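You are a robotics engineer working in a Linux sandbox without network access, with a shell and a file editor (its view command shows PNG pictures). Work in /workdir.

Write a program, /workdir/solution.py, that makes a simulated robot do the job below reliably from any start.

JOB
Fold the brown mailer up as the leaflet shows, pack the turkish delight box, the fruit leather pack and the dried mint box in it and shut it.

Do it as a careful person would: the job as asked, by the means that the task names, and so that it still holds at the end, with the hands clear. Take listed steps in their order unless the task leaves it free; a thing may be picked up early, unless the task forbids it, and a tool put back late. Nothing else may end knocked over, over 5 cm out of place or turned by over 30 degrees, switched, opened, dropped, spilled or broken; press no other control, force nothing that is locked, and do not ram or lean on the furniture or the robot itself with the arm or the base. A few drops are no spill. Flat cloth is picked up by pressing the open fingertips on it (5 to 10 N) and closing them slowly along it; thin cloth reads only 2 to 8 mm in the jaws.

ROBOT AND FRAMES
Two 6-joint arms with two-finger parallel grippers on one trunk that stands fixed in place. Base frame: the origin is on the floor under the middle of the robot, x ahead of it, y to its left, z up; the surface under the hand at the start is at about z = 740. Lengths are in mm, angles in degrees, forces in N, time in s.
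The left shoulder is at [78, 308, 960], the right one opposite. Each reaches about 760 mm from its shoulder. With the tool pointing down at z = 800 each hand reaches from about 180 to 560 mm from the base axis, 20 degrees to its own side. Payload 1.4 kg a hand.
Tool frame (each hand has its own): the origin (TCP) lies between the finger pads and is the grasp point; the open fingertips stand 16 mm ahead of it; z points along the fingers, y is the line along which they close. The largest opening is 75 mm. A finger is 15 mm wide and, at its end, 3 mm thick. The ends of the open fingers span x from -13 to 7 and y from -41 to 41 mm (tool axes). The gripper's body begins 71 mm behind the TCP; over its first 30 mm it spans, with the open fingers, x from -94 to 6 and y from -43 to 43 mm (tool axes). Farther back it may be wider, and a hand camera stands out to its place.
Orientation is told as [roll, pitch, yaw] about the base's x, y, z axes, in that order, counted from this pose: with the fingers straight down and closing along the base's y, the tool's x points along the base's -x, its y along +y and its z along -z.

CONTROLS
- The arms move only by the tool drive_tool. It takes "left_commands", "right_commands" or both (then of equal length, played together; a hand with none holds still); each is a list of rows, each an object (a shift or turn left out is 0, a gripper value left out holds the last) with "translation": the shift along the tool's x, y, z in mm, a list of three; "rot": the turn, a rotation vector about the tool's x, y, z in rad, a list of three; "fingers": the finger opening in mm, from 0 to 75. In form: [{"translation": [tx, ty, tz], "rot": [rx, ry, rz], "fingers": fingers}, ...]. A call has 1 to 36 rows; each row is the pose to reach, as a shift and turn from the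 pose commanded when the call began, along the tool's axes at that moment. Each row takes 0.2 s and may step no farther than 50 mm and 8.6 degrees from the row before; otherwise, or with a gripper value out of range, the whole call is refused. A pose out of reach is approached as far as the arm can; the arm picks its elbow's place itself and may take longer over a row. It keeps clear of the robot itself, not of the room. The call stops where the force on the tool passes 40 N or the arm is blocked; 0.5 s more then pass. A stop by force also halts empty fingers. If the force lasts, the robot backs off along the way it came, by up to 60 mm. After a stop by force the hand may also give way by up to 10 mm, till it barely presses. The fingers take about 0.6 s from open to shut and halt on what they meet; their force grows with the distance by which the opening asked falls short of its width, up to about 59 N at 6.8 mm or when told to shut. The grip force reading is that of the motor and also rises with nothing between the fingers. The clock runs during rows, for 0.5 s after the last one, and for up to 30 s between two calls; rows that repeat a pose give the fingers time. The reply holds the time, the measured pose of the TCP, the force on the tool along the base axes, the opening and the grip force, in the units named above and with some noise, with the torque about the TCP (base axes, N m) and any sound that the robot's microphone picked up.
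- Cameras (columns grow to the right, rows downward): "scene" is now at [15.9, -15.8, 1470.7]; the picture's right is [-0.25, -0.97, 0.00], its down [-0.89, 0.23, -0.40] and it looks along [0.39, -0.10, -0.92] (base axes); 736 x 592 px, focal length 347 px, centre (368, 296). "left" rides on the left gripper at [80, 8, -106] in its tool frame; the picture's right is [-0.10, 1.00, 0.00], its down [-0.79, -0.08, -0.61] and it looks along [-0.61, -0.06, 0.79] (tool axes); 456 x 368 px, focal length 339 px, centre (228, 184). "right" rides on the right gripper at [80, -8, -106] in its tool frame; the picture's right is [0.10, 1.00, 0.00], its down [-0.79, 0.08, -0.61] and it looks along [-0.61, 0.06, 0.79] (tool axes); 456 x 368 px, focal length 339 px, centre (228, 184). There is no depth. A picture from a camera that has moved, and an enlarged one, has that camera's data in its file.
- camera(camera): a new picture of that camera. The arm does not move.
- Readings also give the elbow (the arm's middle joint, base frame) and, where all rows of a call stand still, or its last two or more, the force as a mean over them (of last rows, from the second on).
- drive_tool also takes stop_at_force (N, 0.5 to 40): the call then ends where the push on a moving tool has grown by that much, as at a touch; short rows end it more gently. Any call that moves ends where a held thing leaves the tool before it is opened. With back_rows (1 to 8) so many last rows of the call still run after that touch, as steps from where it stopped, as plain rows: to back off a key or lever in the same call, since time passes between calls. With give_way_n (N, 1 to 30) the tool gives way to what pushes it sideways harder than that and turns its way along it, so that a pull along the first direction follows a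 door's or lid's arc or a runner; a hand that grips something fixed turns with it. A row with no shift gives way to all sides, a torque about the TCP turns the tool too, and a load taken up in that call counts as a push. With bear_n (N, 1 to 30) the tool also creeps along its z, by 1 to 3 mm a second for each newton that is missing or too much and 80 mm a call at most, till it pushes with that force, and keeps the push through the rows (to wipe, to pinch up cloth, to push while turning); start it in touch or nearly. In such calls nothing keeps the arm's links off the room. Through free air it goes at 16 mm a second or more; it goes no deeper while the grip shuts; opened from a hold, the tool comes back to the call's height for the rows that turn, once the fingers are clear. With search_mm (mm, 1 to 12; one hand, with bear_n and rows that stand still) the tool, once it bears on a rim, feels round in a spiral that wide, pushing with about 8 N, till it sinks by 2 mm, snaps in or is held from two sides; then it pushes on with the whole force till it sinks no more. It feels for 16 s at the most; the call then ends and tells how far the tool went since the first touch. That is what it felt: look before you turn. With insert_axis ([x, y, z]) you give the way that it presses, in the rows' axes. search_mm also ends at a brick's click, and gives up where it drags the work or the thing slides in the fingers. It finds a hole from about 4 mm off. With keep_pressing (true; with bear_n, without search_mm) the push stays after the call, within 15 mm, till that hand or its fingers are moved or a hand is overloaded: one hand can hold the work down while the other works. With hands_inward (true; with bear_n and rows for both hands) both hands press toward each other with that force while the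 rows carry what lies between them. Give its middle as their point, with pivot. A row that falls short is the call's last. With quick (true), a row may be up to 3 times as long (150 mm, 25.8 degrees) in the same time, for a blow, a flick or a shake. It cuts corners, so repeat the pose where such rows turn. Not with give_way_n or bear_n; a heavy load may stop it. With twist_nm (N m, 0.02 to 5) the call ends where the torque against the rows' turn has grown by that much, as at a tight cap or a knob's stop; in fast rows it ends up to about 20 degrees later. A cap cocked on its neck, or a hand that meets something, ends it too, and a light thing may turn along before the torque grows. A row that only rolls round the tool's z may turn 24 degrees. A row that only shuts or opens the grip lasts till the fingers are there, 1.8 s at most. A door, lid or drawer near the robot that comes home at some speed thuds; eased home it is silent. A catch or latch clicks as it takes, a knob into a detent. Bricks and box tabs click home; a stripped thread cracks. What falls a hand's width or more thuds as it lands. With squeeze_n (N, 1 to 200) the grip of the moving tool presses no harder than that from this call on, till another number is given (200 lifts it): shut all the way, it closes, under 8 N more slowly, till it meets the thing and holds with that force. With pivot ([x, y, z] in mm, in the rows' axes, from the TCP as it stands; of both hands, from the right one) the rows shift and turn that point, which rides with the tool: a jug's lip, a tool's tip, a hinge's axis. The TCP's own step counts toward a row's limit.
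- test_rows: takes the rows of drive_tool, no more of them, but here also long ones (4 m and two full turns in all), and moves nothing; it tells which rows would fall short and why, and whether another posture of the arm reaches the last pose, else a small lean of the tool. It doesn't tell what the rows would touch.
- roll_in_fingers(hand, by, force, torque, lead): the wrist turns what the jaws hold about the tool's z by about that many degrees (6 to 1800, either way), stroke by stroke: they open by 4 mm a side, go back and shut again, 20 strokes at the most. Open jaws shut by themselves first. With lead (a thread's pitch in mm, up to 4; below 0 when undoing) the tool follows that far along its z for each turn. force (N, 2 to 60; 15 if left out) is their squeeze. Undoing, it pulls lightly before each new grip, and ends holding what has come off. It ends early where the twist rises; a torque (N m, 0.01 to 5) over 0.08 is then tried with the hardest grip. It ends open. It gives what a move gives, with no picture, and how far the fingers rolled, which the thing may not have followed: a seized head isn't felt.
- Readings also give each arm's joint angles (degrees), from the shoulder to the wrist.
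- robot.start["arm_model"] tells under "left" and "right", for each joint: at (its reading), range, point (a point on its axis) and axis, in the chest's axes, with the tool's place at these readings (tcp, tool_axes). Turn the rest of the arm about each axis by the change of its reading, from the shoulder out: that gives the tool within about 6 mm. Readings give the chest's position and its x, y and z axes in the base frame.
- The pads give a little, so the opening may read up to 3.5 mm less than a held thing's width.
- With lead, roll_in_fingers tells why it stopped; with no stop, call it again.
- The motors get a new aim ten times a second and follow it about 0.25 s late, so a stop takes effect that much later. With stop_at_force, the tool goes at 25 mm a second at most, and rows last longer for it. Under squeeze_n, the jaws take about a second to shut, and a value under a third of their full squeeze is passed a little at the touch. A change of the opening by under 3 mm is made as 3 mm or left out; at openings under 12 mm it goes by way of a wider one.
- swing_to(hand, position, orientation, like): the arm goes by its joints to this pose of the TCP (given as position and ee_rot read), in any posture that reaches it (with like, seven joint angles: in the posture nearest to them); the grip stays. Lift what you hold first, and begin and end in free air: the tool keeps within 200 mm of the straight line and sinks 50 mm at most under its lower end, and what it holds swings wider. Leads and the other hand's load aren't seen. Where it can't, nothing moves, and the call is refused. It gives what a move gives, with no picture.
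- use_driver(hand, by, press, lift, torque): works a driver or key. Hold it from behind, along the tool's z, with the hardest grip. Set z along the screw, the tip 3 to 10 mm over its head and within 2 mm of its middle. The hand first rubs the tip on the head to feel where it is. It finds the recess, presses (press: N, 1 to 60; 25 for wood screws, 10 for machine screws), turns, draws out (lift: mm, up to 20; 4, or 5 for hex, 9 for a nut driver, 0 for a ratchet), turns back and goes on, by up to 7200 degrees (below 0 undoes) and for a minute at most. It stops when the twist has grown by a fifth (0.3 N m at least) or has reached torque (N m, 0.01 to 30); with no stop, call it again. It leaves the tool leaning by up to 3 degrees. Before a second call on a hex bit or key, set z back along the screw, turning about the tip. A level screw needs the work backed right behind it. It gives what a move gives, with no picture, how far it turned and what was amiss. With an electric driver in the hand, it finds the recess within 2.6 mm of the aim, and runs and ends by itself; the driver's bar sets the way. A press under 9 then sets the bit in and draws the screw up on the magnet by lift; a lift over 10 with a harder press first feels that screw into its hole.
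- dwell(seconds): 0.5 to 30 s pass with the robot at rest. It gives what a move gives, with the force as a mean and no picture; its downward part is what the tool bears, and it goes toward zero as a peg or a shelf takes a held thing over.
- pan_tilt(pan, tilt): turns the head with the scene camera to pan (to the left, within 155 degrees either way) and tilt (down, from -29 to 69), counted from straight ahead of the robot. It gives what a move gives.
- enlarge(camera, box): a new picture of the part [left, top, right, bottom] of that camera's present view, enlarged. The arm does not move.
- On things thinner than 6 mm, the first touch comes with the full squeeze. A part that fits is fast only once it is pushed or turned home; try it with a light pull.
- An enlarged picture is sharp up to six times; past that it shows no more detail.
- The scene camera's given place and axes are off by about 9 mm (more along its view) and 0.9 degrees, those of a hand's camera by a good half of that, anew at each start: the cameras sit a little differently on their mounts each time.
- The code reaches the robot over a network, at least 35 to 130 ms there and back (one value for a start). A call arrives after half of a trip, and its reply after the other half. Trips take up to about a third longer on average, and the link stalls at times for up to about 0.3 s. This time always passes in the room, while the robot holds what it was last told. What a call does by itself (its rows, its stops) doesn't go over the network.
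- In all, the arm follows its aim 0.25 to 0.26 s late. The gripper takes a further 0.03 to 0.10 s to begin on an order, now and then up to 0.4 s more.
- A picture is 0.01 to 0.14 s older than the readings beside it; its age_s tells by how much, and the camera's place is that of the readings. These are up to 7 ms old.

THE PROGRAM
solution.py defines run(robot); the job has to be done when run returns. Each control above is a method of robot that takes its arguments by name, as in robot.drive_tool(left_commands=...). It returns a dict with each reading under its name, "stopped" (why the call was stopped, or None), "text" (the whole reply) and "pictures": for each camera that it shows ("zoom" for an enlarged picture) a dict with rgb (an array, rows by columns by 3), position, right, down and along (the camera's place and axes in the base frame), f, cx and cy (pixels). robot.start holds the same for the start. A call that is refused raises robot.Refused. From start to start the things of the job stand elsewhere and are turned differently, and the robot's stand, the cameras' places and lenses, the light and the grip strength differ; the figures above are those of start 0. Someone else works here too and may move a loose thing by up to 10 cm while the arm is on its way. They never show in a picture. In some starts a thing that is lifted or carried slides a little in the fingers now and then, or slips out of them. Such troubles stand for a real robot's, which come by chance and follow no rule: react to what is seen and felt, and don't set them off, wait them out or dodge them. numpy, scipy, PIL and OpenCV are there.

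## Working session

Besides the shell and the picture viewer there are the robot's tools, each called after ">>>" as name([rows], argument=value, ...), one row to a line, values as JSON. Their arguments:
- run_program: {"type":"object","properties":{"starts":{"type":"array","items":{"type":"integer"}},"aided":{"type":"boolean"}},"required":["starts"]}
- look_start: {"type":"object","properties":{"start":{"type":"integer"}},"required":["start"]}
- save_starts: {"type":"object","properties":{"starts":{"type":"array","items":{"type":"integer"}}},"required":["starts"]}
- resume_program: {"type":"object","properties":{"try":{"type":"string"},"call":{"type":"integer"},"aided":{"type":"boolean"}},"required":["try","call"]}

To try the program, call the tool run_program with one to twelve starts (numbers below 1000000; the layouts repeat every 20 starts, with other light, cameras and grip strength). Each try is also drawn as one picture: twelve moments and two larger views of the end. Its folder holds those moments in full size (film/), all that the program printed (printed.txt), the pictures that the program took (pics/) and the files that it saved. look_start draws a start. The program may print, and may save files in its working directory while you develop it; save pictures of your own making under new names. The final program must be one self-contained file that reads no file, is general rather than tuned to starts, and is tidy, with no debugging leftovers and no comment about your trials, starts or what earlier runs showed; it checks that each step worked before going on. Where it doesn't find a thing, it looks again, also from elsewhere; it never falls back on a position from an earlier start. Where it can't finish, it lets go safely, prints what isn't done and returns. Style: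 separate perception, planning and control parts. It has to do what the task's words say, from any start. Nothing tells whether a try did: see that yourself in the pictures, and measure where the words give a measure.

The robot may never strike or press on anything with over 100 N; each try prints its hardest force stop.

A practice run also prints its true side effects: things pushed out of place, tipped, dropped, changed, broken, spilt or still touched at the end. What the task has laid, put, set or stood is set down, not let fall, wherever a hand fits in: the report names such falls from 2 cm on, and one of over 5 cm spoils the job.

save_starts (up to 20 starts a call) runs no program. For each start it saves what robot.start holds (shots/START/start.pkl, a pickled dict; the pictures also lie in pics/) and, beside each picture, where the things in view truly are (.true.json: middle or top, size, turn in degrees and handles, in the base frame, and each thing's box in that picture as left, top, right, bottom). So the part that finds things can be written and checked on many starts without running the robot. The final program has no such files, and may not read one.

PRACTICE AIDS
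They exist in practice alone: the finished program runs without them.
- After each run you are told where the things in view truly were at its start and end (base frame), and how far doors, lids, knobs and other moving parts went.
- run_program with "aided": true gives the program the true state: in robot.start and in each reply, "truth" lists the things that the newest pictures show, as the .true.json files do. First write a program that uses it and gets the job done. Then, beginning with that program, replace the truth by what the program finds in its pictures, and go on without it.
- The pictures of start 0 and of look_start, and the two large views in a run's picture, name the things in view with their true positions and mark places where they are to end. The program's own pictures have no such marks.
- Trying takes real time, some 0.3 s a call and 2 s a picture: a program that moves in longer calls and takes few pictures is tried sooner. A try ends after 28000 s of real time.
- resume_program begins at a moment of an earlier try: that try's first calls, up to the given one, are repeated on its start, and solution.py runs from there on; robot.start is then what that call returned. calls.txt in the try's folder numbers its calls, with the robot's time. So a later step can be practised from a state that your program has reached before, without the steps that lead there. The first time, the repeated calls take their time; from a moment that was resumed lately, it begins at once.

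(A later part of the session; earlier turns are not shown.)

>>> run_program(starts=[158,163,145,146,154,141,144,148,149,152,153,155], aided=true)

```text
start 158: the program ran to its end; ended at 1510 s after 601 calls; force stops 0; side effects: none; picture: runs/133_start158/film.png
truly, at the start (base frame, mm): brown mailer middle [293.0, -236.0, 741.0], turned -103.0 degrees; turkish delight box middle [424.0, 222.0, 751.0], turned 138.0 degrees; brown mailer inside top [297.0, -237.0, 743.0], turned -103.0 degrees; fruit leather pack middle [486.0, 44.0, 749.0], turned -116.0 degrees; dried mint box middle [384.0, 103.0, 749.0], turned 38.0 degrees; brown mailer left inner wall middle [339.0, -44.0, 741.0], turned to 0.0 degrees (shut 90.0, open 0.0); brown mailer left outer wall middle [322.0, -113.0, 741.0], turned to -0.0 degrees (shut 90.0, open 0.0); brown mailer left wall top middle [330.0, -78.0, 741.0], turned to 0.0 degrees (shut 90.0, open 0.0); brown mailer left front ear middle [234.0, -104.0, 741.0], turned to -0.0 degrees (shut 90.0, open 0.0); brown mailer front wall middle [207.0, -215.0, 741.0], turned to 0.0 degrees (shut 90.0, open 0.0); brown mailer left back ear middle [405.0, -144.0, 741.0], turned to 0.0 degrees (shut 90.0, open 0.0); brown mailer back wall middle [380.0, -256.0, 741.0], turned to -0.0 degrees (shut 90.0, open 0.0); brown mailer right outer wall middle [264.0, -358.0, 741.0], turned to -0.0 degrees (shut 90.0, open 0.0); brown mailer right front ear middle [181.0, -327.0, 741.0], turned to -0.0 degrees (shut 90.0, open 0.0); brown mailer left lid wing middle [489.0, -173.0, 741.0], turned to 0.0 degrees (shut 90.0, open 0.0); brown mailer lid middle [465.0, -276.0, 741.0], turned to -0.0 degrees (shut 90.0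, open 0.0)
truly, at the end (base frame, mm): brown mailer middle [382.0, -5.0, 741.0], turned -91.0 degrees; dried mint box middle [395.0, 1.0, 792.0], turned 89.0 degrees; brown mailer left wall top middle [385.0, 85.0, 807.0], turned to 88.4 degrees (shut 90.0, open 0.0); brown mailer right wall top middle [380.0, -95.0, 807.0], turned to 78.6 degrees (shut 90.0, open 0.0); brown mailer left outer wall middle [385.0, 88.0, 774.0], turned to 89.6 degrees (shut 90.0, open 0.0); brown mailer right outer wall middle [380.0, -99.0, 774.0], turned to 89.7 degrees (shut 90.0, open 0.0); brown mailer left inner wall middle [384.0, 81.0, 775.0], turned to 91.0 degrees (shut 90.0, open 0.0); brown mailer right inner wall middle [380.0, -91.0, 776.0], turned to 100.7 degrees (shut 90.0, open 0.0); brown mailer left lid wing middle [385.0, 73.0, 781.0], turned to 99.5 degrees (shut 90.0, open 0.0); brown mailer right lid wing middle [381.0, -83.0, 780.0], turned to 99.4 degrees (shut 90.0, open 0.0); brown mailer lid middle [382.0, -5.0, 804.0], turned to 91.3 degrees (shut 90.0, open 0.0); brown mailer front wall middle [325.0, -4.0, 774.0], turned to 89.3 degrees (shut 90.0, open 0.0); brown mailer tuck flap middle [328.0, -4.0, 773.0], turned to 88.3 degrees (shut 90.0, open 0.0); brown mailer back wall middle [438.0, -7.0, 774.0], turned to 91.1 degrees (shut 90.0, open 0.0)
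truly, parts that move: brown mailer left inner wall turns from 90 (shut) to 0 (open) degrees: 0 at the start, 0 to 122.6 on the way, 91 at the end; brown mailer left outer wall turns from 90 (shut) to 0 (open) degrees: -0 at the start, -4.6 to 90.5 on the way, 89.6 at the end; brown mailer left wall top turns from 90 (shut) to 0 (open) degrees: 0 at the start, 0 to 89.9 on the way, 88.4 at the end; brown mailer left front ear turns from 90 (shut) to 0 (open) degrees: -0 at the start, -22.7 to 137.7 on the way, 89.5 at the end; brown mailer front wall turns from 90 (shut) to 0 (open) degrees: 0 at the start, 0 to 146.4 on the way, 89.3 at the end; brown mailer left back ear turns from 90 (shut) to 0 (open) degrees: 0 at the start, 0 to 122.2 on the way, 89.5 at the end; brown mailer back wall turns from 90 (shut) to 0 (open) degrees: -0 at the start, -4.2 to 91.2 on the way, 91.1 at the end; brown mailer right outer wall turns from 90 (shut) to 0 (open) degrees: -0 at the start, -3.5 to 90.4 on the way, 89.7 at the end
Could not fold the front wall: the right hand has missed the card.
REACHED 19 t=1510

start 163: the program ran to its end; ended at 854 s after 269 calls; force stops 0; side effects: none; picture: runs/133_start163/film.png
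truly, at the start (base frame, mm): brown mailer middle [266.0, -143.0, 741.0], turned -72.0 degrees; turkish delight box middle [329.0, 318.0, 751.0], turned -157.0 degrees; brown mailer inside top [270.0, -142.0, 743.0], turned -72.0 degrees; fruit leather pack middle [278.0, 197.0, 749.0], turned 72.0 degrees; dried mint box middle [401.0, 159.0, 749.0], turned 147.0 degrees; brown mailer back wall middle [351.0, -116.0, 741.0], turned to -0.0 degrees (shut 90.0, open 0.0); brown mailer left back ear middle [314.0, -7.0, 741.0], turned to 0.0 degrees (shut 90.0, open 0.0); brown mailer lid middle [434.0, -89.0, 741.0], turned to -0.0 degrees (shut 90.0, open 0.0); brown mailer left outer wall middle [228.0, -23.0, 741.0], turned to -0.0 degrees (shut 90.0, open 0.0); brown mailer left lid wing middle [402.0, 12.0, 741.0], turned to 0.0 degrees (shut 90.0, open 0.0); brown mailer left wall top middle [217.0, 11.0, 741.0], turned to 0.0 degrees (shut 90.0, open 0.0); brown mailer right back ear middle [385.0, -226.0, 741.0], turned to 0.0 degrees (shut 90.0, open 0.0); brown mailer front wall middle [182.0, -170.0, 741.0], turned to 0.0 degrees (shut 90.0, open 0.0); brown mailer left inner wall middle [206.0, 44.0, 741.0], turned to 0.0 degrees (shut 90.0, open 0.0); brown mailer right lid wing middle [467.0, -190.0, 741.0], turned to 0.0 degrees (shut 90.0, open 0.0); brown mailer right outer wall middle [305.0, -263.0, 741.0], turned to -0.0 degrees (shut 90.0, open 0.0)
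truly, at the end (base frame, mm): brown mailer middle [330.0, -19.0, 742.0], turned -91.0 degrees; turkish delight box middle [405.0, 487.0, 751.0], turned 119.0 degrees; brown mailer inside top [334.0, -19.0, 743.0], turned -91.0 degrees; fruit leather pack middle [493.0, 393.0, 749.0], turned 89.0 degrees; dried mint box middle [314.0, 471.0, 749.0], turned 119.0 degrees; brown mailer right inner wall middle [327.0, -216.0, 742.0], turned to 0.1 degrees (shut 90.0, open 0.0); brown mailer left inner wall middle [332.0, 178.0, 742.0], turned to -0.0 degrees (shut 90.0, open 0.0); brown mailer right wall top middle [328.0, -181.0, 742.0], turned to 0.2 degrees (shut 90.0, open 0.0); brown mailer right front ear middle [250.0, -133.0, 763.0], turned to 0.0 degrees (shut 90.0, open 0.0); brown mailer left wall top middle [332.0, 143.0, 742.0], turned to 0.2 degrees (shut 90.0, open 0.0); brown mailer right outer wall middle [328.0, -145.0, 742.0], turned to -0.0 degrees (shut 90.0, open 0.0); brown mailer left front ear middle [253.0, 97.0, 763.0], turned to 0.0 degrees (shut 90.0, open 0.0); brown mailer left outer wall middle [331.0, 107.0, 742.0], turned to -0.0 degrees (shut 90.0, open 0.0); brown mailer right back ear middle [416.0, -135.0, 742.0], turned to 0.4 degrees (shut 90.0, open 0.0)
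truly, parts that move: brown mailer back wall turns from 90 (shut) to 0 (open) degrees: -0 at the start, -0 to -0 on the way, -0 at the end; brown mailer left back ear turns from 90 (shut) to 0 (open) degrees: 0 at the start, 0 to 0.2 on the way, 0.2 at the end; brown mailer lid turns from 90 (shut) to 0 (open) degrees: -0 at the start, -0 to -0 on the way, 0 at the end; brown mailer left outer wall turns from 90 (shut) to 0 (open) degrees: -0 at the start, -0 to 0.2 on the way, -0 at the end; brown mailer left lid wing turns from 90 (shut) to 0 (open) degrees: 0 at the start, 0 to 0.1 on the way, 0.1 at the end; brown mailer left wall top turns from 90 (shut) to 0 (open) degrees: 0 at the start, 0 to 0.3 on the way, 0.2 at the end; brown mailer right back ear turns from 90 (shut) to 0 (open) degrees: 0 at the start, 0 to 0.4 on the way, 0.4 at the end; brown mailer front wall turns from 90 (shut) to 0 (open) degrees: 0 at the start, 0 to 86.5 on the way, 44.9 at the end
Could not fold the front wall: the left hand has missed the card.
Could not fold the front wall: the mailer is not seen clearly.
Could not fold the front wall: the mailer is not seen clearly.
Could not fold the front wall: the mailer is not seen clearly.
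Could not fold the front wall: the mailer is not seen clearly.

start 145: the program ran to its end; ended at 1968 s after 713 calls; force stops 1, the hardest at 42 N; side effects: none; picture: runs/133_start145/film.png
truly, at the start (base frame, mm): brown mailer middle [407.0, -175.0, 741.0], turned -71.0 degrees; turkish delight box middle [411.0, 254.0, 751.0], turned -12.0 degrees; brown mailer inside top [411.0, -174.0, 743.0], turned -71.0 degrees; fruit leather pack middle [535.0, 106.0, 749.0], turned 77.0 degrees; dried mint box middle [524.0, 259.0, 749.0], turned 64.0 degrees; brown mailer left front ear middle [287.0, -95.0, 741.0], turned to -0.0 degrees (shut 90.0, open 0.0); brown mailer left outer wall middle [366.0, -56.0, 741.0], turned to -0.0 degrees (shut 90.0, open 0.0); brown mailer left wall top middle [355.0, -22.0, 741.0], turned to 0.0 degrees (shut 90.0, open 0.0); brown mailer left inner wall middle [343.0, 11.0, 741.0], turned to 0.0 degrees (shut 90.0, open 0.0); brown mailer front wall middle [323.0, -204.0, 741.0], turned to 0.0 degrees (shut 90.0, open 0.0); brown mailer left back ear middle [453.0, -38.0, 741.0], turned to 0.0 degrees (shut 90.0, open 0.0); brown mailer back wall middle [491.0, -146.0, 741.0], turned to -0.0 degrees (shut 90.0, open 0.0); brown mailer right front ear middle [361.0, -312.0, 741.0], turned to -0.0 degrees (shut 90.0, open 0.0); brown mailer left lid wing middle [540.0, -18.0, 741.0], turned to 0.0 degrees (shut 90.0, open 0.0); brown mailer right outer wall middle [448.0, -294.0, 741.0], turned to -0.0 degrees (shut 90.0, open 0.0); brown mailer lid middle [574.0, -118.0, 741.0], turned to -0.0 degrees (shut 90.0, open 0.0)
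truly, at the end (base frame, mm): brown mailer middle [389.0, 0.0, 741.0], turned -91.0 degrees; dried mint box middle [399.0, 14.0, 792.0], turned 90.0 degrees; brown mailer left wall top middle [391.0, 90.0, 807.0], turned to 89.4 degrees (shut 90.0, open 0.0); brown mailer right wall top middle [388.0, -90.0, 807.0], turned to 83.9 degrees (shut 90.0, open 0.0); brown mailer left outer wall middle [391.0, 93.0, 774.0], turned to 89.6 degrees (shut 90.0, open 0.0); brown mailer right outer wall middle [388.0, -94.0, 774.0], turned to 89.6 degrees (shut 90.0, open 0.0); brown mailer left inner wall middle [391.0, 86.0, 775.0], turned to 90.0 degrees (shut 90.0, open 0.0); brown mailer left lid wing middle [392.0, 78.0, 781.0], turned to 99.7 degrees (shut 90.0, open 0.0); brown mailer right inner wall middle [388.0, -87.0, 775.0], turned to 95.4 degrees (shut 90.0, open 0.0); brown mailer right lid wing middle [389.0, -78.0, 780.0], turned to 99.5 degrees (shut 90.0, open 0.0); brown mailer lid middle [390.0, 0.0, 804.0], turned to 91.5 degrees (shut 90.0, open 0.0); brown mailer front wall middle [332.0, 1.0, 774.0], turned to 89.3 degrees (shut 90.0, open 0.0); brown mailer tuck flap middle [335.0, 1.0, 773.0], turned to 88.1 degrees (shut 90.0, open 0.0); brown mailer back wall middle [445.0, -1.0, 774.0], turned to 90.9 degrees (shut 90.0, open 0.0)
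truly, parts that move: brown mailer left front ear turns from 90 (shut) to 0 (open) degrees: -0 at the start, -24 to 137.4 on the way, 89.5 at the end; brown mailer left outer wall turns from 90 (shut) to 0 (open) degrees: -0 at the start, -4.7 to 90.5 on the way, 89.6 at the end; brown mailer left wall top turns from 90 (shut) to 0 (open) degrees: 0 at the start, 0 to 90.8 on the way, 89.4 at the end; brown mailer left inner wall turns from 90 (shut) to 0 (open) degrees: 0 at the start, 0 to 122.5 on the way, 90 at the end; brown mailer front wall turns from 90 (shut) to 0 (open) degrees: 0 at the start, 0 to 146.9 on the way, 89.3 at the end; brown mailer left back ear turns from 90 (shut) to 0 (open) degrees: 0 at the start, 0 to 123.2 on the way, 89.5 at the end; brown mailer back wall turns from 90 (shut) to 0 (open) degrees: -0 at the start, -3.4 to 91.2 on the way, 90.9 at the end; brown mailer right front ear turns from 90 (shut) to 0 (open) degrees: -0 at the start, -24 to 138.2 on the way, 89.5 at the end
Could not fold the front wall: the front wall slips off the finger.
Could not fold the front wall: the right hand has missed the card.
Could not fold the left back ear: the left hand has missed the card.
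Could not pack the turkish delight box: the turkish delight box has slipped out of the fingers.
Could not pack the fruit leather pack: the fruit leather pack has slipped out of the fingers.
REACHED 19 t=1968

start 146: the program ran to its end; ended at 1933 s after 730 calls; force stops 1, the hardest at 42 N; side effects: dried mint box was let fall 4 cm into its place; picture: runs/133_start146/film.png
truly, at the start (base frame, mm): brown mailer middle [412.0, -325.0, 741.0], turned -126.0 degrees; turkish delight box middle [534.0, 83.0, 751.0], turned -53.0 degrees; brown mailer inside top [415.0, -327.0, 743.0], turned -126.0 degrees; fruit leather pack middle [531.0, -17.0, 749.0], turned 177.0 degrees; dried mint box middle [319.0, 1.0, 749.0], turned -28.0 degrees; brown mailer front wall middle [340.0, -273.0, 741.0], turned to 0.0 degrees (shut 90.0, open 0.0); brown mailer right front ear middle [273.0, -366.0, 741.0], turned to -0.0 degrees (shut 90.0, open 0.0); brown mailer left front ear middle [409.0, -180.0, 741.0], turned to -0.0 degrees (shut 90.0, open 0.0); brown mailer right outer wall middle [337.0, -427.0, 741.0], turned to -0.0 degrees (shut 90.0, open 0.0); brown mailer left outer wall middle [486.0, -223.0, 741.0], turned to -0.0 degrees (shut 90.0, open 0.0); brown mailer back wall middle [484.0, -377.0, 741.0], turned to -0.0 degrees (shut 90.0, open 0.0); brown mailer right wall top middle [316.0, -456.0, 741.0], turned to 0.0 degrees (shut 90.0, open 0.0); brown mailer left wall top middle [507.0, -194.0, 741.0], turned to 0.0 degrees (shut 90.0, open 0.0); brown mailer right back ear middle [415.0, -470.0, 741.0], turned to 0.0 degrees (shut 90.0, open 0.0); brown mailer right inner wall middle [296.0, -484.0, 741.0], turned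 to 0.0 degrees (shut 90.0, open 0.0); brown mailer left back ear middle [550.0, -284.0, 741.0], turned to 0.0 degrees (shut 90.0, open 0.0)
truly, at the end (base frame, mm): brown mailer middle [385.0, -10.0, 741.0], turned -90.0 degrees; dried mint box middle [393.0, 45.0, 776.0], turned -88.0 degrees; brown mailer left wall top middle [385.0, 80.0, 807.0], turned to 78.8 degrees (shut 90.0, open 0.0); brown mailer right wall top middle [384.0, -100.0, 807.0], turned to 78.3 degrees (shut 90.0, open 0.0); brown mailer left lid wing middle [383.0, 73.0, 789.0], turned to 88.2 degrees (shut 90.0, open 0.0); brown mailer left outer wall middle [385.0, 83.0, 774.0], turned to 89.7 degrees (shut 90.0, open 0.0); brown mailer right outer wall middle [384.0, -104.0, 774.0], turned to 89.7 degrees (shut 90.0, open 0.0); brown mailer left inner wall middle [385.0, 77.0, 776.0], turned to 101.2 degrees (shut 90.0, open 0.0); brown mailer right lid wing middle [383.0, -88.0, 790.0], turned to 99.5 degrees (shut 90.0, open 0.0); brown mailer right inner wall middle [384.0, -97.0, 776.0], turned to 100.9 degrees (shut 90.0, open 0.0); brown mailer lid middle [386.0, -10.0, 813.0], turned to 82.6 degrees (shut 90.0, open 0.0); brown mailer tuck flap middle [331.0, -10.0, 791.0], turned to 96.0 degrees (shut 90.0, open 0.0); brown mailer front wall middle [328.0, -10.0, 774.0], turned to 89.1 degrees (shut 90.0, open 0.0); brown mailer back wall middle [441.0, -10.0, 774.0], turned to 90.5 degrees (shut 90.0, open 0.0)
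truly, parts that move: brown mailer front wall turns from 90 (shut) to 0 (open) degrees: 0 at the start, 0 to 143.1 on the way, 89.1 at the end; brown mailer right front ear turns from 90 (shut) to 0 (open) degrees: -0 at the start, -14 to 138.7 on the way, 89.5 at the end; brown mailer left front ear turns from 90 (shut) to 0 (open) degrees: -0 at the start, -14 to 137.5 on the way, 89.5 at the end; brown mailer right outer wall turns from 90 (shut) to 0 (open) degrees: -0 at the start, -0 to 90.5 on the way, 89.7 at the end; brown mailer left outer wall turns from 90 (shut) to 0 (open) degrees: -0 at the start, -6.7 to 90.5 on the way, 89.7 at the end; brown mailer back wall turns from 90 (shut) to 0 (open) degrees: -0 at the start, -11.1 to 91.2 on the way, 90.5 at the end; brown mailer right wall top turns from 90 (shut) to 0 (open) degrees: 0 at the start, -0.1 to 80.1 on the way, 78.3 at the end; brown mailer left wall top turns from 90 (shut) to 0 (open) degrees: 0 at the start, -12.2 to 80.5 on the way, 78.8 at the end
Could not fold the front wall: the right hand has missed the card.
Could not pack the fruit leather pack: the fruit leather pack has slipped out of the fingers.
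Could not pack the fruit leather pack: stopped in row 3 (left hand): the held thing left the tool; the commanded pose is now the measured one.
Could not pack the dried mint box: the dried mint box has slipped out of the fingers.
REACHED 19 t=1932

start 154: the program did not end by itself; ended at 428 s after 197 calls; force stops 0; side effects: none; picture: runs/133_start154/film.png
truly, at the start (base frame, mm): brown mailer middle [281.0, -52.0, 741.0], turned -116.0 degrees; turkish delight box middle [480.0, 289.0, 751.0], turned 172.0 degrees; brown mailer inside top [284.0, -54.0, 743.0], turned -116.0 degrees; fruit leather pack middle [480.0, 106.0, 749.0], turned -180.0 degrees; dried mint box middle [213.0, 181.0, 749.0], turned -116.0 degrees; brown mailer front wall middle [201.0, -13.0, 741.0], turned to 0.0 degrees (shut 90.0, open 0.0); brown mailer back wall middle [361.0, -91.0, 741.0], turned to -0.0 degrees (shut 90.0, open 0.0); brown mailer right outer wall middle [225.0, -165.0, 741.0], turned to -0.0 degrees (shut 90.0, open 0.0); brown mailer left outer wall middle [336.0, 61.0, 741.0], turned to -0.0 degrees (shut 90.0, open 0.0); brown mailer right back ear middle [309.0, -194.0, 741.0], turned to 0.0 degrees (shut 90.0, open 0.0); brown mailer left front ear middle [253.0, 90.0, 741.0], turned to -0.0 degrees (shut 90.0, open 0.0); brown mailer right wall top middle [210.0, -197.0, 741.0], turned to 0.0 degrees (shut 90.0, open 0.0); brown mailer left back ear middle [410.0, 13.0, 741.0], turned to 0.0 degrees (shut 90.0, open 0.0); brown mailer left wall top middle [352.0, 93.0, 741.0], turned to 0.0 degrees (shut 90.0, open 0.0); brown mailer lid middle [439.0, -130.0, 741.0], turned to -0.0 degrees (shut 90.0, open 0.0); brown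 mailer right inner wall middle [194.0, -229.0, 741.0], turned to 0.0 degrees (shut 90.0, open 0.0)
truly, at the end (base frame, mm): brown mailer middle [383.0, 142.0, 742.0], turned -93.0 degrees; turkish delight box middle [404.0, 490.0, 751.0], turned 120.0 degrees; brown mailer inside top [387.0, 141.0, 743.0], turned -93.0 degrees; fruit leather pack middle [309.0, 483.0, 749.0], turned 118.0 degrees; dried mint box middle [494.0, 410.0, 749.0], turned 90.0 degrees; brown mailer front wall middle [295.0, 147.0, 743.0], turned to 1.9 degrees (shut 90.0, open 0.0); brown mailer left front ear middle [302.0, 261.0, 743.0], turned to 0.0 degrees (shut 90.0, open 0.0); brown mailer left outer wall middle [390.0, 268.0, 742.0], turned to 0.0 degrees (shut 90.0, open 0.0); brown mailer right front ear middle [289.0, 32.0, 743.0], turned to 0.1 degrees (shut 90.0, open 0.0); brown mailer left wall top middle [392.0, 303.0, 742.0], turned to -0.1 degrees (shut 90.0, open 0.0); brown mailer right outer wall middle [376.0, 16.0, 742.0], turned to 0.0 degrees (shut 90.0, open 0.0); brown mailer back wall middle [472.0, 137.0, 742.0], turned to -0.0 degrees (shut 90.0, open 0.0); brown mailer left inner wall middle [394.0, 339.0, 742.0], turned to 0.1 degrees (shut 90.0, open 0.0); brown mailer left back ear middle [477.0, 252.0, 742.0], turned to 0.0 degrees (shut 90.0, open 0.0); brown mailer right wall top middle [374.0, -20.0, 742.0], turned to -0.0 degrees (shut 90.0, open 0.0); brown mailer right back ear middle [464.0, 22.0, 742.0], turned to 0.3 degrees (shut 90.0, open 0.0)
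truly, parts that move: brown mailer front wall turns from 90 (shut) to 0 (open) degrees: 0 at the start, 0 to 3.2 on the way, 1.9 at the end; brown mailer back wall turns from 90 (shut) to 0 (open) degrees: -0 at the start, -0 to -0 on the way, -0 at the end; brown mailer right outer wall turns from 90 (shut) to 0 (open) degrees: -0 at the start, -0 to -0 on the way, 0 at the end; brown mailer left outer wall turns from 90 (shut) to 0 (open) degrees: -0 at the start, -0 to -0 on the way, 0 at the end; brown mailer right back ear turns from 90 (shut) to 0 (open) degrees: 0 at the start, 0 to 0.3 on the way, 0.3 at the end; brown mailer left front ear turns from 90 (shut) to 0 (open) degrees: -0 at the start, -0 to -0 on the way, 0 at the end; brown mailer right wall top turns from 90 (shut) to 0 (open) degrees: 0 at the start, -0.1 to 0.1 on the way, -0 at the end; brown mailer left back ear turns from 90 (shut) to 0 (open) degrees: 0 at the start, 0 to 0 on the way, 0 at the end

start 141: the program ran to its end; ended at 1544 s after 586 calls; force stops 0; side effects: none; picture: runs/133_start141/film.png
truly, at the start (base frame, mm): brown mailer middle [326.0, -112.0, 741.0], turned -99.0 degrees; turkish delight box middle [628.0, -1.0, 751.0], turned 85.0 degrees; brown mailer inside top [330.0, -112.0, 743.0], turned -99.0 degrees; fruit leather pack middle [519.0, 47.0, 749.0], turned 124.0 degrees; dried mint box middle [420.0, 210.0, 749.0], turned 102.0 degrees; brown mailer front wall middle [238.0, -98.0, 741.0], turned to -0.0 degrees (shut 90.0, open 0.0); brown mailer back wall middle [414.0, -125.0, 741.0], turned to -0.0 degrees (shut 90.0, open 0.0); brown mailer right outer wall middle [306.0, -236.0, 741.0], turned to -0.0 degrees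 (shut 90.0, open 0.0); brown mailer right front ear middle [221.0, -211.0, 741.0], turned to -0.0 degrees (shut 90.0, open 0.0); brown mailer left outer wall middle [345.0, 13.0, 741.0], turned to -0.0 degrees (shut 90.0, open 0.0); brown mailer left front ear middle [257.0, 16.0, 741.0], turned to -0.0 degrees (shut 90.0, open 0.0); brown mailer right back ear middle [394.0, -239.0, 741.0], turned to 0.0 degrees (shut 90.0, open 0.0); brown mailer right wall top middle [301.0, -271.0, 741.0], turned to 0.0 degrees (shut 90.0, open 0.0); brown mailer left back ear middle [430.0, -12.0, 741.0], turned to 0.0 degrees (shut 90.0, open 0.0); brown mailer left wall top middle [351.0, 48.0, 741.0], turned to 0.0 degrees (shut 90.0, open 0.0); brown mailer right inner wall middle [295.0, -306.0, 741.0], turned to 0.0 degrees (shut 90.0, open 0.0)
truly, at the end (base frame, mm): brown mailer middle [382.0, -5.0, 741.0], turned -92.0 degrees; dried mint box middle [396.0, 7.0, 792.0], turned -92.0 degrees; brown mailer left wall top middle [385.0, 85.0, 807.0], turned to 88.6 degrees (shut 90.0, open 0.0); brown mailer right wall top middle [379.0, -96.0, 807.0], turned to 79.0 degrees (shut 90.0, open 0.0); brown mailer left outer wall middle [385.0, 88.0, 774.0], turned to 89.6 degrees (shut 90.0, open 0.0); brown mailer right outer wall middle [379.0, -99.0, 774.0], turned to 89.7 degrees (shut 90.0, open 0.0); brown mailer left inner wall middle [385.0, 81.0, 775.0], turned to 90.8 degrees (shut 90.0, open 0.0); brown mailer right inner wall middle [379.0, -92.0, 776.0], turned to 100.3 degrees (shut 90.0, open 0.0); brown mailer left lid wing middle [386.0, 73.0, 780.0], turned to 99.4 degrees (shut 90.0, open 0.0); brown mailer right lid wing middle [381.0, -83.0, 781.0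], turned to 99.8 degrees (shut 90.0, open 0.0); brown mailer lid middle [382.0, -5.0, 804.0], turned to 91.4 degrees (shut 90.0, open 0.0); brown mailer front wall middle [325.0, -4.0, 774.0], turned to 89.3 degrees (shut 90.0, open 0.0); brown mailer tuck flap middle [328.0, -4.0, 773.0], turned to 88.2 degrees (shut 90.0, open 0.0); brown mailer back wall middle [438.0, -7.0, 774.0], turned to 91.0 degrees (shut 90.0, open 0.0)
truly, parts that move: brown mailer front wall turns from 90 (shut) to 0 (open) degrees: -0 at the start, -0 to 143.7 on the way, 89.3 at the end; brown mailer back wall turns from 90 (shut) to 0 (open) degrees: -0 at the start, -12 to 91.2 on the way, 91 at the end; brown mailer right outer wall turns from 90 (shut) to 0 (open) degrees: -0 at the start, -0 to 90.5 on the way, 89.7 at the end; brown mailer right front ear turns from 90 (shut) to 0 (open) degrees: -0 at the start, -15.3 to 138.4 on the way, 89.5 at the end; brown mailer left outer wall turns from 90 (shut) to 0 (open) degrees: -0 at the start, -5.7 to 90.5 on the way, 89.6 at the end; brown mailer left front ear turns from 90 (shut) to 0 (open) degrees: -0 at the start, -15.3 to 138.2 on the way, 89.5 at the end; brown mailer right back ear turns from 90 (shut) to 0 (open) degrees: 0 at the start, 0 to 125 on the way, 89.5 at the end; brown mailer right wall top turns from 90 (shut) to 0 (open) degrees: 0 at the start, -0.1 to 80.4 on the way, 79 at the end
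Could not fold the front wall: the right hand has missed the card.
REACHED 19 t=1543

start 144: the program ran to its end; ended at 1723 s after 655 calls; force stops 1, the hardest at 40 N; side effects: none; picture: runs/133_start144/film.png
truly, at the start (base frame, mm): brown mailer middle [312.0, -175.0, 741.0], turned -127.0 degrees; turkish delight box middle [341.0, 176.0, 751.0], turned -136.0 degrees; brown mailer inside top [315.0, -178.0, 743.0], turned -127.0 degrees; fruit leather pack middle [511.0, 46.0, 749.0], turned -30.0 degrees; dried mint box middle [500.0, 186.0, 749.0], turned -21.0 degrees; brown mailer front wall middle [241.0, -122.0, 741.0], turned to 0.0 degrees (shut 90.0, open 0.0); brown mailer left outer wall middle [388.0, -75.0, 741.0], turned to -0.0 degrees (shut 90.0, open 0.0); brown mailer left front ear middle [312.0, -31.0, 741.0], turned to -0.0 degrees (shut 90.0, open 0.0); brown mailer back wall middle [383.0, -230.0, 741.0], turned to -0.0 degrees (shut 90.0, open 0.0); brown mailer left wall top middle [410.0, -47.0, 741.0], turned to 0.0 degrees (shut 90.0, open 0.0); brown mailer left back ear middle [451.0, -137.0, 741.0], turned to 0.0 degrees (shut 90.0, open 0.0); brown mailer right front ear middle [172.0, -214.0, 741.0], turned to -0.0 degrees (shut 90.0, open 0.0); brown mailer right outer wall middle [235.0, -276.0, 741.0], turned to -0.0 degrees (shut 90.0, open 0.0); brown mailer left inner wall middle [431.0, -19.0, 741.0], turned to 0.0 degrees (shut 90.0, open 0.0); brown mailer right back ear middle [312.0, -320.0, 741.0], turned to 0.0 degrees (shut 90.0, open 0.0); brown mailer right wall top middle [214.0, -304.0, 741.0], turned to 0.0 degrees (shut 90.0, open 0.0)
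truly, at the end (base frame, mm): brown mailer middle [376.0, -9.0, 741.0], turned -92.0 degrees; dried mint box middle [388.0, 17.0, 792.0], turned -92.0 degrees; brown mailer right wall top middle [372.0, -99.0, 807.0], turned to 79.2 degrees (shut 90.0, open 0.0); brown mailer left wall top middle [379.0, 81.0, 807.0], turned to 79.0 degrees (shut 90.0, open 0.0); brown mailer right outer wall middle [372.0, -102.0, 774.0], turned to 89.7 degrees (shut 90.0, open 0.0); brown mailer right inner wall middle [373.0, -95.0, 776.0], turned to 100.1 degrees (shut 90.0, open 0.0); brown mailer right lid wing middle [374.0, -87.0, 780.0], turned to 99.5 degrees (shut 90.0, open 0.0); brown mailer left outer wall middle [379.0, 84.0, 774.0], turned to 89.7 degrees (shut 90.0, open 0.0); brown mailer left inner wall middle [379.0, 77.0, 776.0], turned to 100.3 degrees (shut 90.0, open 0.0); brown mailer left lid wing middle [380.0, 69.0, 781.0], turned to 99.7 degrees (shut 90.0, open 0.0); brown mailer lid middle [376.0, -9.0, 804.0], turned to 91.4 degrees (shut 90.0, open 0.0); brown mailer front wall middle [319.0, -7.0, 774.0], turned to 89.3 degrees (shut 90.0, open 0.0); brown mailer tuck flap middle [322.0, -7.0, 773.0], turned to 88.2 degrees (shut 90.0, open 0.0); brown mailer back wall middle [432.0, -11.0, 774.0], turned to 91.0 degrees (shut 90.0, open 0.0)
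truly, parts that move: brown mailer front wall turns from 90 (shut) to 0 (open) degrees: 0 at the start, 0 to 141.2 on the way, 89.3 at the end; brown mailer left outer wall turns from 90 (shut) to 0 (open) degrees: -0 at the start, -9.7 to 90.5 on the way, 89.7 at the end; brown mailer left front ear turns from 90 (shut) to 0 (open) degrees: -0 at the start, -10 to 140.5 on the way, 89.5 at the end; brown mailer back wall turns from 90 (shut) to 0 (open) degrees: -0 at the start, -5.3 to 91.2 on the way, 91 at the end; brown mailer left wall top turns from 90 (shut) to 0 (open) degrees: 0 at the start, -0.2 to 80.1 on the way, 79 at the end; brown mailer left back ear turns from 90 (shut) to 0 (open) degrees: 0 at the start, 0 to 123 on the way, 89.5 at the end; brown mailer right front ear turns from 90 (shut) to 0 (open) degrees: -0 at the start, -10 to 137.7 on the way, 89.5 at the end; brown mailer right outer wall turns from 90 (shut) to 0 (open) degrees: -0 at the start, -2.9 to 90.4 on the way, 89.7 at the end
Could not fold the front wall: the front wall stands at 75 degrees.
Could not fold the left back ear: stopped in row 8 (right hand): the force on the tool passed its limit at 40 N (the readings are from after the stop); the commanded pose is now the measured one.
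REACHED 19 t=1722

start 148: the program ran to its end; ended at 1632 s after 651 calls; force stops 0; side effects: none; picture: runs/133_start148/film.png
truly, at the start (base frame, mm): brown mailer middle [380.0, -184.0, 741.0], turned -114.0 degrees; turkish delight box middle [562.0, 139.0, 751.0], turned 39.0 degrees; brown mailer inside top [384.0, -185.0, 743.0], turned -114.0 degrees; fruit leather pack middle [535.0, -18.0, 749.0], turned -111.0 degrees; dried mint box middle [447.0, 153.0, 749.0], turned 124.0 degrees; brown mailer front wall middle [299.0, -148.0, 741.0], turned to -0.0 degrees (shut 90.0, open 0.0); brown mailer right front ear middle [254.0, -254.0, 741.0], turned to -0.0 degrees (shut 90.0, open 0.0); brown mailer left front ear middle [346.0, -43.0, 741.0], turned to -0.0 degrees (shut 90.0, open 0.0); brown mailer right outer wall middle [330.0, -299.0, 741.0], turned to -0.0 degrees (shut 90.0, open 0.0); brown mailer left outer wall middle [431.0, -68.0, 741.0], turned to -0.0 degrees (shut 90.0, open 0.0); brown mailer back wall middle [462.0, -219.0, 741.0], turned to 0.0 degrees (shut 90.0, open 0.0); brown mailer right wall top middle [315.0, -332.0, 741.0], turned to 0.0 degrees (shut 90.0, open 0.0); brown mailer left wall top middle [445.0, -35.0, 741.0], turned to 0.0 degrees (shut 90.0, open 0.0); brown mailer right back ear middle [414.0, -324.0, 741.0], turned to 0.0 degrees (shut 90.0, open 0.0); brown mailer left back ear middle [507.0, -114.0, 741.0], turned to 0.0 degrees (shut 90.0, open 0.0); brown mailer right inner wall middle [301.0, -364.0, 741.0], turned to 0.0 degrees (shut 90.0, open 0.0)
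truly, at the end (base frame, mm): brown mailer middle [384.0, -18.0, 741.0], turned -92.0 degrees; dried mint box middle [397.0, -11.0, 792.0], turned -91.0 degrees; brown mailer left wall top middle [387.0, 72.0, 807.0], turned to 81.2 degrees (shut 90.0, open 0.0); brown mailer right wall top middle [380.0, -108.0, 807.0], turned to 78.1 degrees (shut 90.0, open 0.0); brown mailer left outer wall middle [387.0, 76.0, 774.0], turned to 89.6 degrees (shut 90.0, open 0.0); brown mailer right outer wall middle [380.0, -111.0, 774.0], turned to 89.7 degrees (shut 90.0, open 0.0); brown mailer left inner wall middle [387.0, 69.0, 776.0], turned to 98.1 degrees (shut 90.0, open 0.0); brown mailer right inner wall middle [381.0, -104.0, 776.0], turned to 101.1 degrees (shut 90.0, open 0.0); brown mailer left lid wing middle [388.0, 60.0, 780.0], turned to 99.3 degrees (shut 90.0, open 0.0); brown mailer right lid wing middle [382.0, -96.0, 780.0], turned to 99.3 degrees (shut 90.0, open 0.0); brown mailer lid middle [384.0, -18.0, 804.0], turned to 91.5 degrees (shut 90.0, open 0.0); brown mailer front wall middle [327.0, -16.0, 774.0], turned to 89.3 degrees (shut 90.0, open 0.0); brown mailer tuck flap middle [330.0, -16.0, 773.0], turned to 88.1 degrees (shut 90.0, open 0.0); brown mailer back wall middle [440.0, -20.0, 774.0], turned to 90.9 degrees (shut 90.0, open 0.0)
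truly, parts that move: brown mailer front wall turns from 90 (shut) to 0 (open) degrees: -0 at the start, -0 to 143.7 on the way, 89.3 at the end; brown mailer right front ear turns from 90 (shut) to 0 (open) degrees: -0 at the start, -15.2 to 138.3 on the way, 89.5 at the end; brown mailer left front ear turns from 90 (shut) to 0 (open) degrees: -0 at the start, -15.2 to 137.9 on the way, 89.5 at the end; brown mailer right outer wall turns from 90 (shut) to 0 (open) degrees: -0 at the start, -1.4 to 90.5 on the way, 89.7 at the end; brown mailer left outer wall turns from 90 (shut) to 0 (open) degrees: -0 at the start, -4.4 to 90.5 on the way, 89.6 at the end; brown mailer back wall turns from 90 (shut) to 0 (open) degrees: 0 at the start, -5.7 to 91.2 on the way, 90.9 at the end; brown mailer right wall top turns from 90 (shut) to 0 (open) degrees: 0 at the start, 0 to 80.1 on the way, 78.1 at the end; brown mailer left wall top turns from 90 (shut) to 0 (open) degrees: 0 at the start, 0 to 82.3 on the way, 81.2 at the end
Could not fold the front wall: the front wall stands at 74 degrees.
REACHED 19 t=1632

start 149: the program ran to its end; ended at 1646 s after 655 calls; force stops 0; side effects: gift pestil was dropped, not set down; fruit leather pack was let fall 6 cm into its place; picture: runs/133_start149/film.png
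truly, at the start (base frame, mm): brown mailer middle [244.0, -161.0, 741.0], turned -67.0 degrees; turkish delight box middle [410.0, 101.0, 751.0], turned -89.0 degrees; brown mailer inside top [248.0, -160.0, 743.0], turned -67.0 degrees; fruit leather pack middle [296.0, 176.0, 749.0], turned 8.0 degrees; dried mint box middle [499.0, 130.0, 749.0], turned 105.0 degrees; brown mailer back wall middle [327.0, -127.0, 741.0], turned to -0.0 degrees (shut 90.0, open 0.0); brown mailer right back ear middle [369.0, -234.0, 741.0], turned to 0.0 degrees (shut 90.0, open 0.0); brown mailer left lid wing middle [367.0, 5.0, 741.0], turned to 0.0 degrees (shut 90.0, open 0.0); brown mailer right lid wing middle [448.0, -191.0, 741.0], turned to 0.0 degrees (shut 90.0, open 0.0); brown mailer lid middle [407.0, -93.0, 741.0], turned to -0.0 degrees (shut 90.0, open 0.0); brown mailer left back ear middle [281.0, -21.0, 741.0], turned to 0.0 degrees (shut 90.0, open 0.0); brown mailer right outer wall middle [293.0, -277.0, 741.0], turned to -0.0 degrees (shut 90.0, open 0.0); brown mailer right wall top middle [307.0, -311.0, 741.0], turned to 0.0 degrees (shut 90.0, open 0.0); brown mailer left inner wall middle [168.0, 21.0, 741.0], turned to 0.0 degrees (shut 90.0, open 0.0); brown mailer left wall top middle [182.0, -12.0, 741.0], turned to 0.0 degrees (shut 90.0, open 0.0); brown mailer right inner wall middle [320.0, -343.0, 741.0], turned to 0.0 degrees (shut 90.0, open 0.0)
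truly, at the end (base frame, mm): dried mint box middle [384.0, 3.0, 792.0], turned -92.0 degrees; brown mailer right wall top middle [373.0, -91.0, 807.0], turned to 79.7 degrees (shut 90.0, open 0.0); brown mailer left wall top middle [380.0, 89.0, 807.0], turned to 80.8 degrees (shut 90.0, open 0.0); brown mailer left outer wall middle [380.0, 92.0, 774.0], turned to 89.6 degrees (shut 90.0, open 0.0); brown mailer right outer wall middle [373.0, -94.0, 774.0], turned to 89.7 degrees (shut 90.0, open 0.0); brown mailer left inner wall middle [380.0, 85.0, 776.0], turned to 98.5 degrees (shut 90.0, open 0.0); brown mailer right inner wall middle [373.0, -87.0, 776.0], turned to 99.6 degrees (shut 90.0, open 0.0); brown mailer left lid wing middle [381.0, 77.0, 780.0], turned to 99.2 degrees (shut 90.0, open 0.0); brown mailer right lid wing middle [375.0, -79.0, 780.0], turned to 99.4 degrees (shut 90.0, open 0.0); brown mailer lid middle [377.0, -1.0, 804.0], turned to 91.3 degrees (shut 90.0, open 0.0); brown mailer front wall middle [320.0, 1.0, 774.0], turned to 89.2 degrees (shut 90.0, open 0.0); brown mailer tuck flap middle [323.0, 1.0, 773.0], turned to 88.3 degrees (shut 90.0, open 0.0); brown mailer back wall middle [433.0, -3.0, 774.0], turned to 91.1 degrees (shut 90.0, open 0.0); mailer leaflet middle [754.0, -146.0, 873.0], turned -92.0 degrees
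truly, parts that move: brown mailer back wall turns from 90 (shut) to 0 (open) degrees: -0 at the start, -13.1 to 91.2 on the way, 91.1 at the end; brown mailer right back ear turns from 90 (shut) to 0 (open) degrees: 0 at the start, 0 to 125.4 on the way, 89.5 at the end; brown mailer left lid wing turns from 90 (shut) to 0 (open) degrees: 0 at the start, 0 to 172 on the way, 99.2 at the end; brown mailer right lid wing turns from 90 (shut) to 0 (open) degrees: 0 at the start, 0 to 172 on the way, 99.4 at the end; brown mailer lid turns from 90 (shut) to 0 (open) degrees: -0 at the start, -24.2 to 91.3 on the way, 91.3 at the end; brown mailer left back ear turns from 90 (shut) to 0 (open) degrees: 0 at the start, 0 to 122.9 on the way, 89.5 at the end; brown mailer right outer wall turns from 90 (shut) to 0 (open) degrees: -0 at the start, -0 to 90.5 on the way, 89.7 at the end; brown mailer right wall top turns from 90 (shut) to 0 (open) degrees: 0 at the start, 0 to 81.1 on the way, 79.7 at the end
Could not pack the turkish delight box: the turkish delight box has slipped out of the fingers.
Could not pack the fruit leather pack: the fruit leather pack has slipped out of the fingers.
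REACHED 19 t=1645

start 152: the program ran to its end; ended at 1765 s after 687 calls; force stops 0; side effects: none; picture: runs/133_start152/film.png
truly, at the start (base frame, mm): brown mailer middle [237.0, -238.0, 741.0], turned -112.0 degrees; turkish delight box middle [369.0, 126.0, 751.0], turned 159.0 degrees; brown mailer inside top [241.0, -239.0, 743.0], turned -112.0 degrees; fruit leather pack middle [442.0, 6.0, 749.0], turned 48.0 degrees; dried mint box middle [494.0, 162.0, 749.0], turned -136.0 degrees; brown mailer back wall middle [320.0, -271.0, 741.0], turned to -0.0 degrees (shut 90.0, open 0.0); brown mailer left inner wall middle [311.0, -55.0, 741.0], turned to 0.0 degrees (shut 90.0, open 0.0); brown mailer left back ear middle [362.0, -164.0, 741.0], turned to 0.0 degrees (shut 90.0, open 0.0); brown mailer lid middle [401.0, -304.0, 741.0], turned to -0.0 degrees (shut 90.0, open 0.0); brown mailer left outer wall middle [284.0, -121.0, 741.0], turned to -0.0 degrees (shut 90.0, open 0.0); brown mailer left lid wing middle [441.0, -206.0, 741.0], turned to 0.0 degrees (shut 90.0, open 0.0); brown mailer left wall top middle [298.0, -88.0, 741.0], turned to 0.0 degrees (shut 90.0, open 0.0); brown mailer right back ear middle [276.0, -377.0, 741.0], turned to 0.0 degrees (shut 90.0, open 0.0); brown mailer front wall middle [155.0, -205.0, 741.0], turned to 0.0 degrees (shut 90.0, open 0.0); brown mailer right lid wing middle [362.0, -402.0, 741.0], turned to 0.0 degrees (shut 90.0, open 0.0); brown mailer left front ear middle [199.0, -99.0, 741.0], turned to -0.0 degrees (shut 90.0, open 0.0)
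truly, at the end (base frame, mm): brown mailer middle [381.0, -11.0, 741.0], turned -92.0 degrees; dried mint box middle [393.0, 14.0, 792.0], turned 89.0 degrees; brown mailer right wall top middle [378.0, -102.0, 807.0], turned to 79.8 degrees (shut 90.0, open 0.0); brown mailer left wall top middle [385.0, 79.0, 807.0], turned to 89.1 degrees (shut 90.0, open 0.0); brown mailer right outer wall middle [377.0, -105.0, 774.0], turned to 89.7 degrees (shut 90.0, open 0.0); brown mailer left outer wall middle [385.0, 82.0, 774.0], turned to 89.6 degrees (shut 90.0, open 0.0); brown mailer right inner wall middle [378.0, -98.0, 776.0], turned to 99.4 degrees (shut 90.0, open 0.0); brown mailer right lid wing middle [379.0, -90.0, 780.0], turned to 99.3 degrees (shut 90.0, open 0.0); brown mailer left inner wall middle [385.0, 75.0, 775.0], turned to 90.3 degrees (shut 90.0, open 0.0); brown mailer left lid wing middle [386.0, 67.0, 780.0], turned to 99.4 degrees (shut 90.0, open 0.0); brown mailer lid middle [382.0, -11.0, 804.0], turned to 91.4 degrees (shut 90.0, open 0.0); brown mailer front wall middle [325.0, -9.0, 774.0], turned to 89.3 degrees (shut 90.0, open 0.0); brown mailer tuck flap middle [328.0, -9.0, 773.0], turned to 88.2 degrees (shut 90.0, open 0.0); brown mailer back wall middle [437.0, -14.0, 774.0], turned to 91.1 degrees (shut 90.0, open 0.0); mailer leaflet middle [741.0, -207.0, 873.0], turned -85.0 degrees
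truly, parts that move: brown mailer back wall turns from 90 (shut) to 0 (open) degrees: -0 at the start, -4.6 to 91.2 on the way, 91.1 at the end; brown mailer left inner wall turns from 90 (shut) to 0 (open) degrees: 0 at the start, 0 to 122.7 on the way, 90.3 at the end; brown mailer left back ear turns from 90 (shut) to 0 (open) degrees: 0 at the start, 0 to 122.8 on the way, 89.5 at the end; brown mailer lid turns from 90 (shut) to 0 (open) degrees: -0 at the start, -26.4 to 91.4 on the way, 91.4 at the end; brown mailer left outer wall turns from 90 (shut) to 0 (open) degrees: -0 at the start, -6.1 to 90.5 on the way, 89.6 at the end; brown mailer left lid wing turns from 90 (shut) to 0 (open) degrees: 0 at the start, 0 to 172 on the way, 99.4 at the end; brown mailer left wall top turns from 90 (shut) to 0 (open) degrees: 0 at the start, -0.1 to 90.2 on the way, 89.1 at the end; brown mailer right back ear turns from 90 (shut) to 0 (open) degrees: 0 at the start, 0 to 119.6 on the way, 89.5 at the end
Could not fold the front wall: the front wall stands at 74 degrees.
REACHED 19 t=1765

start 153: the program ran to its end; ended at 1634 s after 620 calls; force stops 0; side effects: none; picture: runs/133_start153/film.png
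truly, at the start (base frame, mm): brown mailer middle [373.0, -182.0, 741.0], turned -115.0 degrees; turkish delight box middle [459.0, 100.0, 751.0], turned 171.0 degrees; brown mailer inside top [377.0, -183.0, 743.0], turned -115.0 degrees; fruit leather pack middle [582.0, 67.0, 749.0], turned 169.0 degrees; dried mint box middle [275.0, 69.0, 749.0], turned -59.0 degrees; brown mailer front wall middle [293.0, -145.0, 741.0], turned to 0.0 degrees (shut 90.0, open 0.0); brown mailer right front ear middle [246.0, -250.0, 741.0], turned to -0.0 degrees (shut 90.0, open 0.0); brown mailer left front ear middle [342.0, -41.0, 741.0], turned to -0.0 degrees (shut 90.0, open 0.0); brown mailer right outer wall middle [321.0, -296.0, 741.0], turned to -0.0 degrees (shut 90.0, open 0.0); brown mailer left outer wall middle [426.0, -67.0, 741.0], turned to -0.0 degrees (shut 90.0, open 0.0); brown mailer back wall middle [454.0, -219.0, 741.0], turned to -0.0 degrees (shut 90.0, open 0.0); brown mailer right wall top middle [306.0, -329.0, 741.0], turned to 0.0 degrees (shut 90.0, open 0.0); brown mailer left wall top middle [441.0, -35.0, 741.0], turned to 0.0 degrees (shut 90.0, open 0.0); brown mailer right back ear middle [405.0, -323.0, 741.0], turned to 0.0 degrees (shut 90.0, open 0.0); brown mailer left back ear middle [501.0, -114.0, 741.0], turned to 0.0 degrees (shut 90.0, open 0.0); brown mailer right inner wall middle [291.0, -361.0, 741.0], turned to 0.0 degrees (shut 90.0, open 0.0)
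truly, at the end (base frame, mm): brown mailer middle [378.0, 8.0, 741.0], turned -90.0 degrees; turkish delight box middle [387.0, 8.0, 754.0], turned -92.0 degrees; dried mint box middle [382.0, 44.0, 798.0], turned 80.0 degrees; brown mailer right wall top middle [378.0, -83.0, 807.0], turned to 83.3 degrees (shut 90.0, open 0.0); brown mailer left wall top middle [379.0, 98.0, 807.0], turned to 79.1 degrees (shut 90.0, open 0.0); brown mailer left lid wing middle [374.0, 90.0, 804.0], turned to 90.0 degrees (shut 90.0, open 0.0); brown mailer right lid wing middle [374.0, -70.0, 804.0], turned to 99.8 degrees (shut 90.0, open 0.0); brown mailer left outer wall middle [379.0, 101.0, 774.0], turned to 89.7 degrees (shut 90.0, open 0.0); brown mailer right outer wall middle [378.0, -86.0, 774.0], turned to 89.6 degrees (shut 90.0, open 0.0); brown mailer left inner wall middle [379.0, 94.0, 776.0], turned to 100.9 degrees (shut 90.0, open 0.0); brown mailer right inner wall middle [378.0, -79.0, 775.0], turned to 96.0 degrees (shut 90.0, open 0.0); brown mailer lid middle [383.0, 8.0, 826.0], turned to 68.1 degrees (shut 90.0, open 0.0); brown mailer tuck flap middle [328.0, 8.0, 817.0], turned to 103.9 degrees (shut 90.0, open 0.0); brown mailer front wall middle [321.0, 8.0, 774.0], turned to 89.3 degrees (shut 90.0, open 0.0); brown mailer back wall middle [434.0, 7.0, 774.0], turned to 90.8 degrees (shut 90.0, open 0.0)
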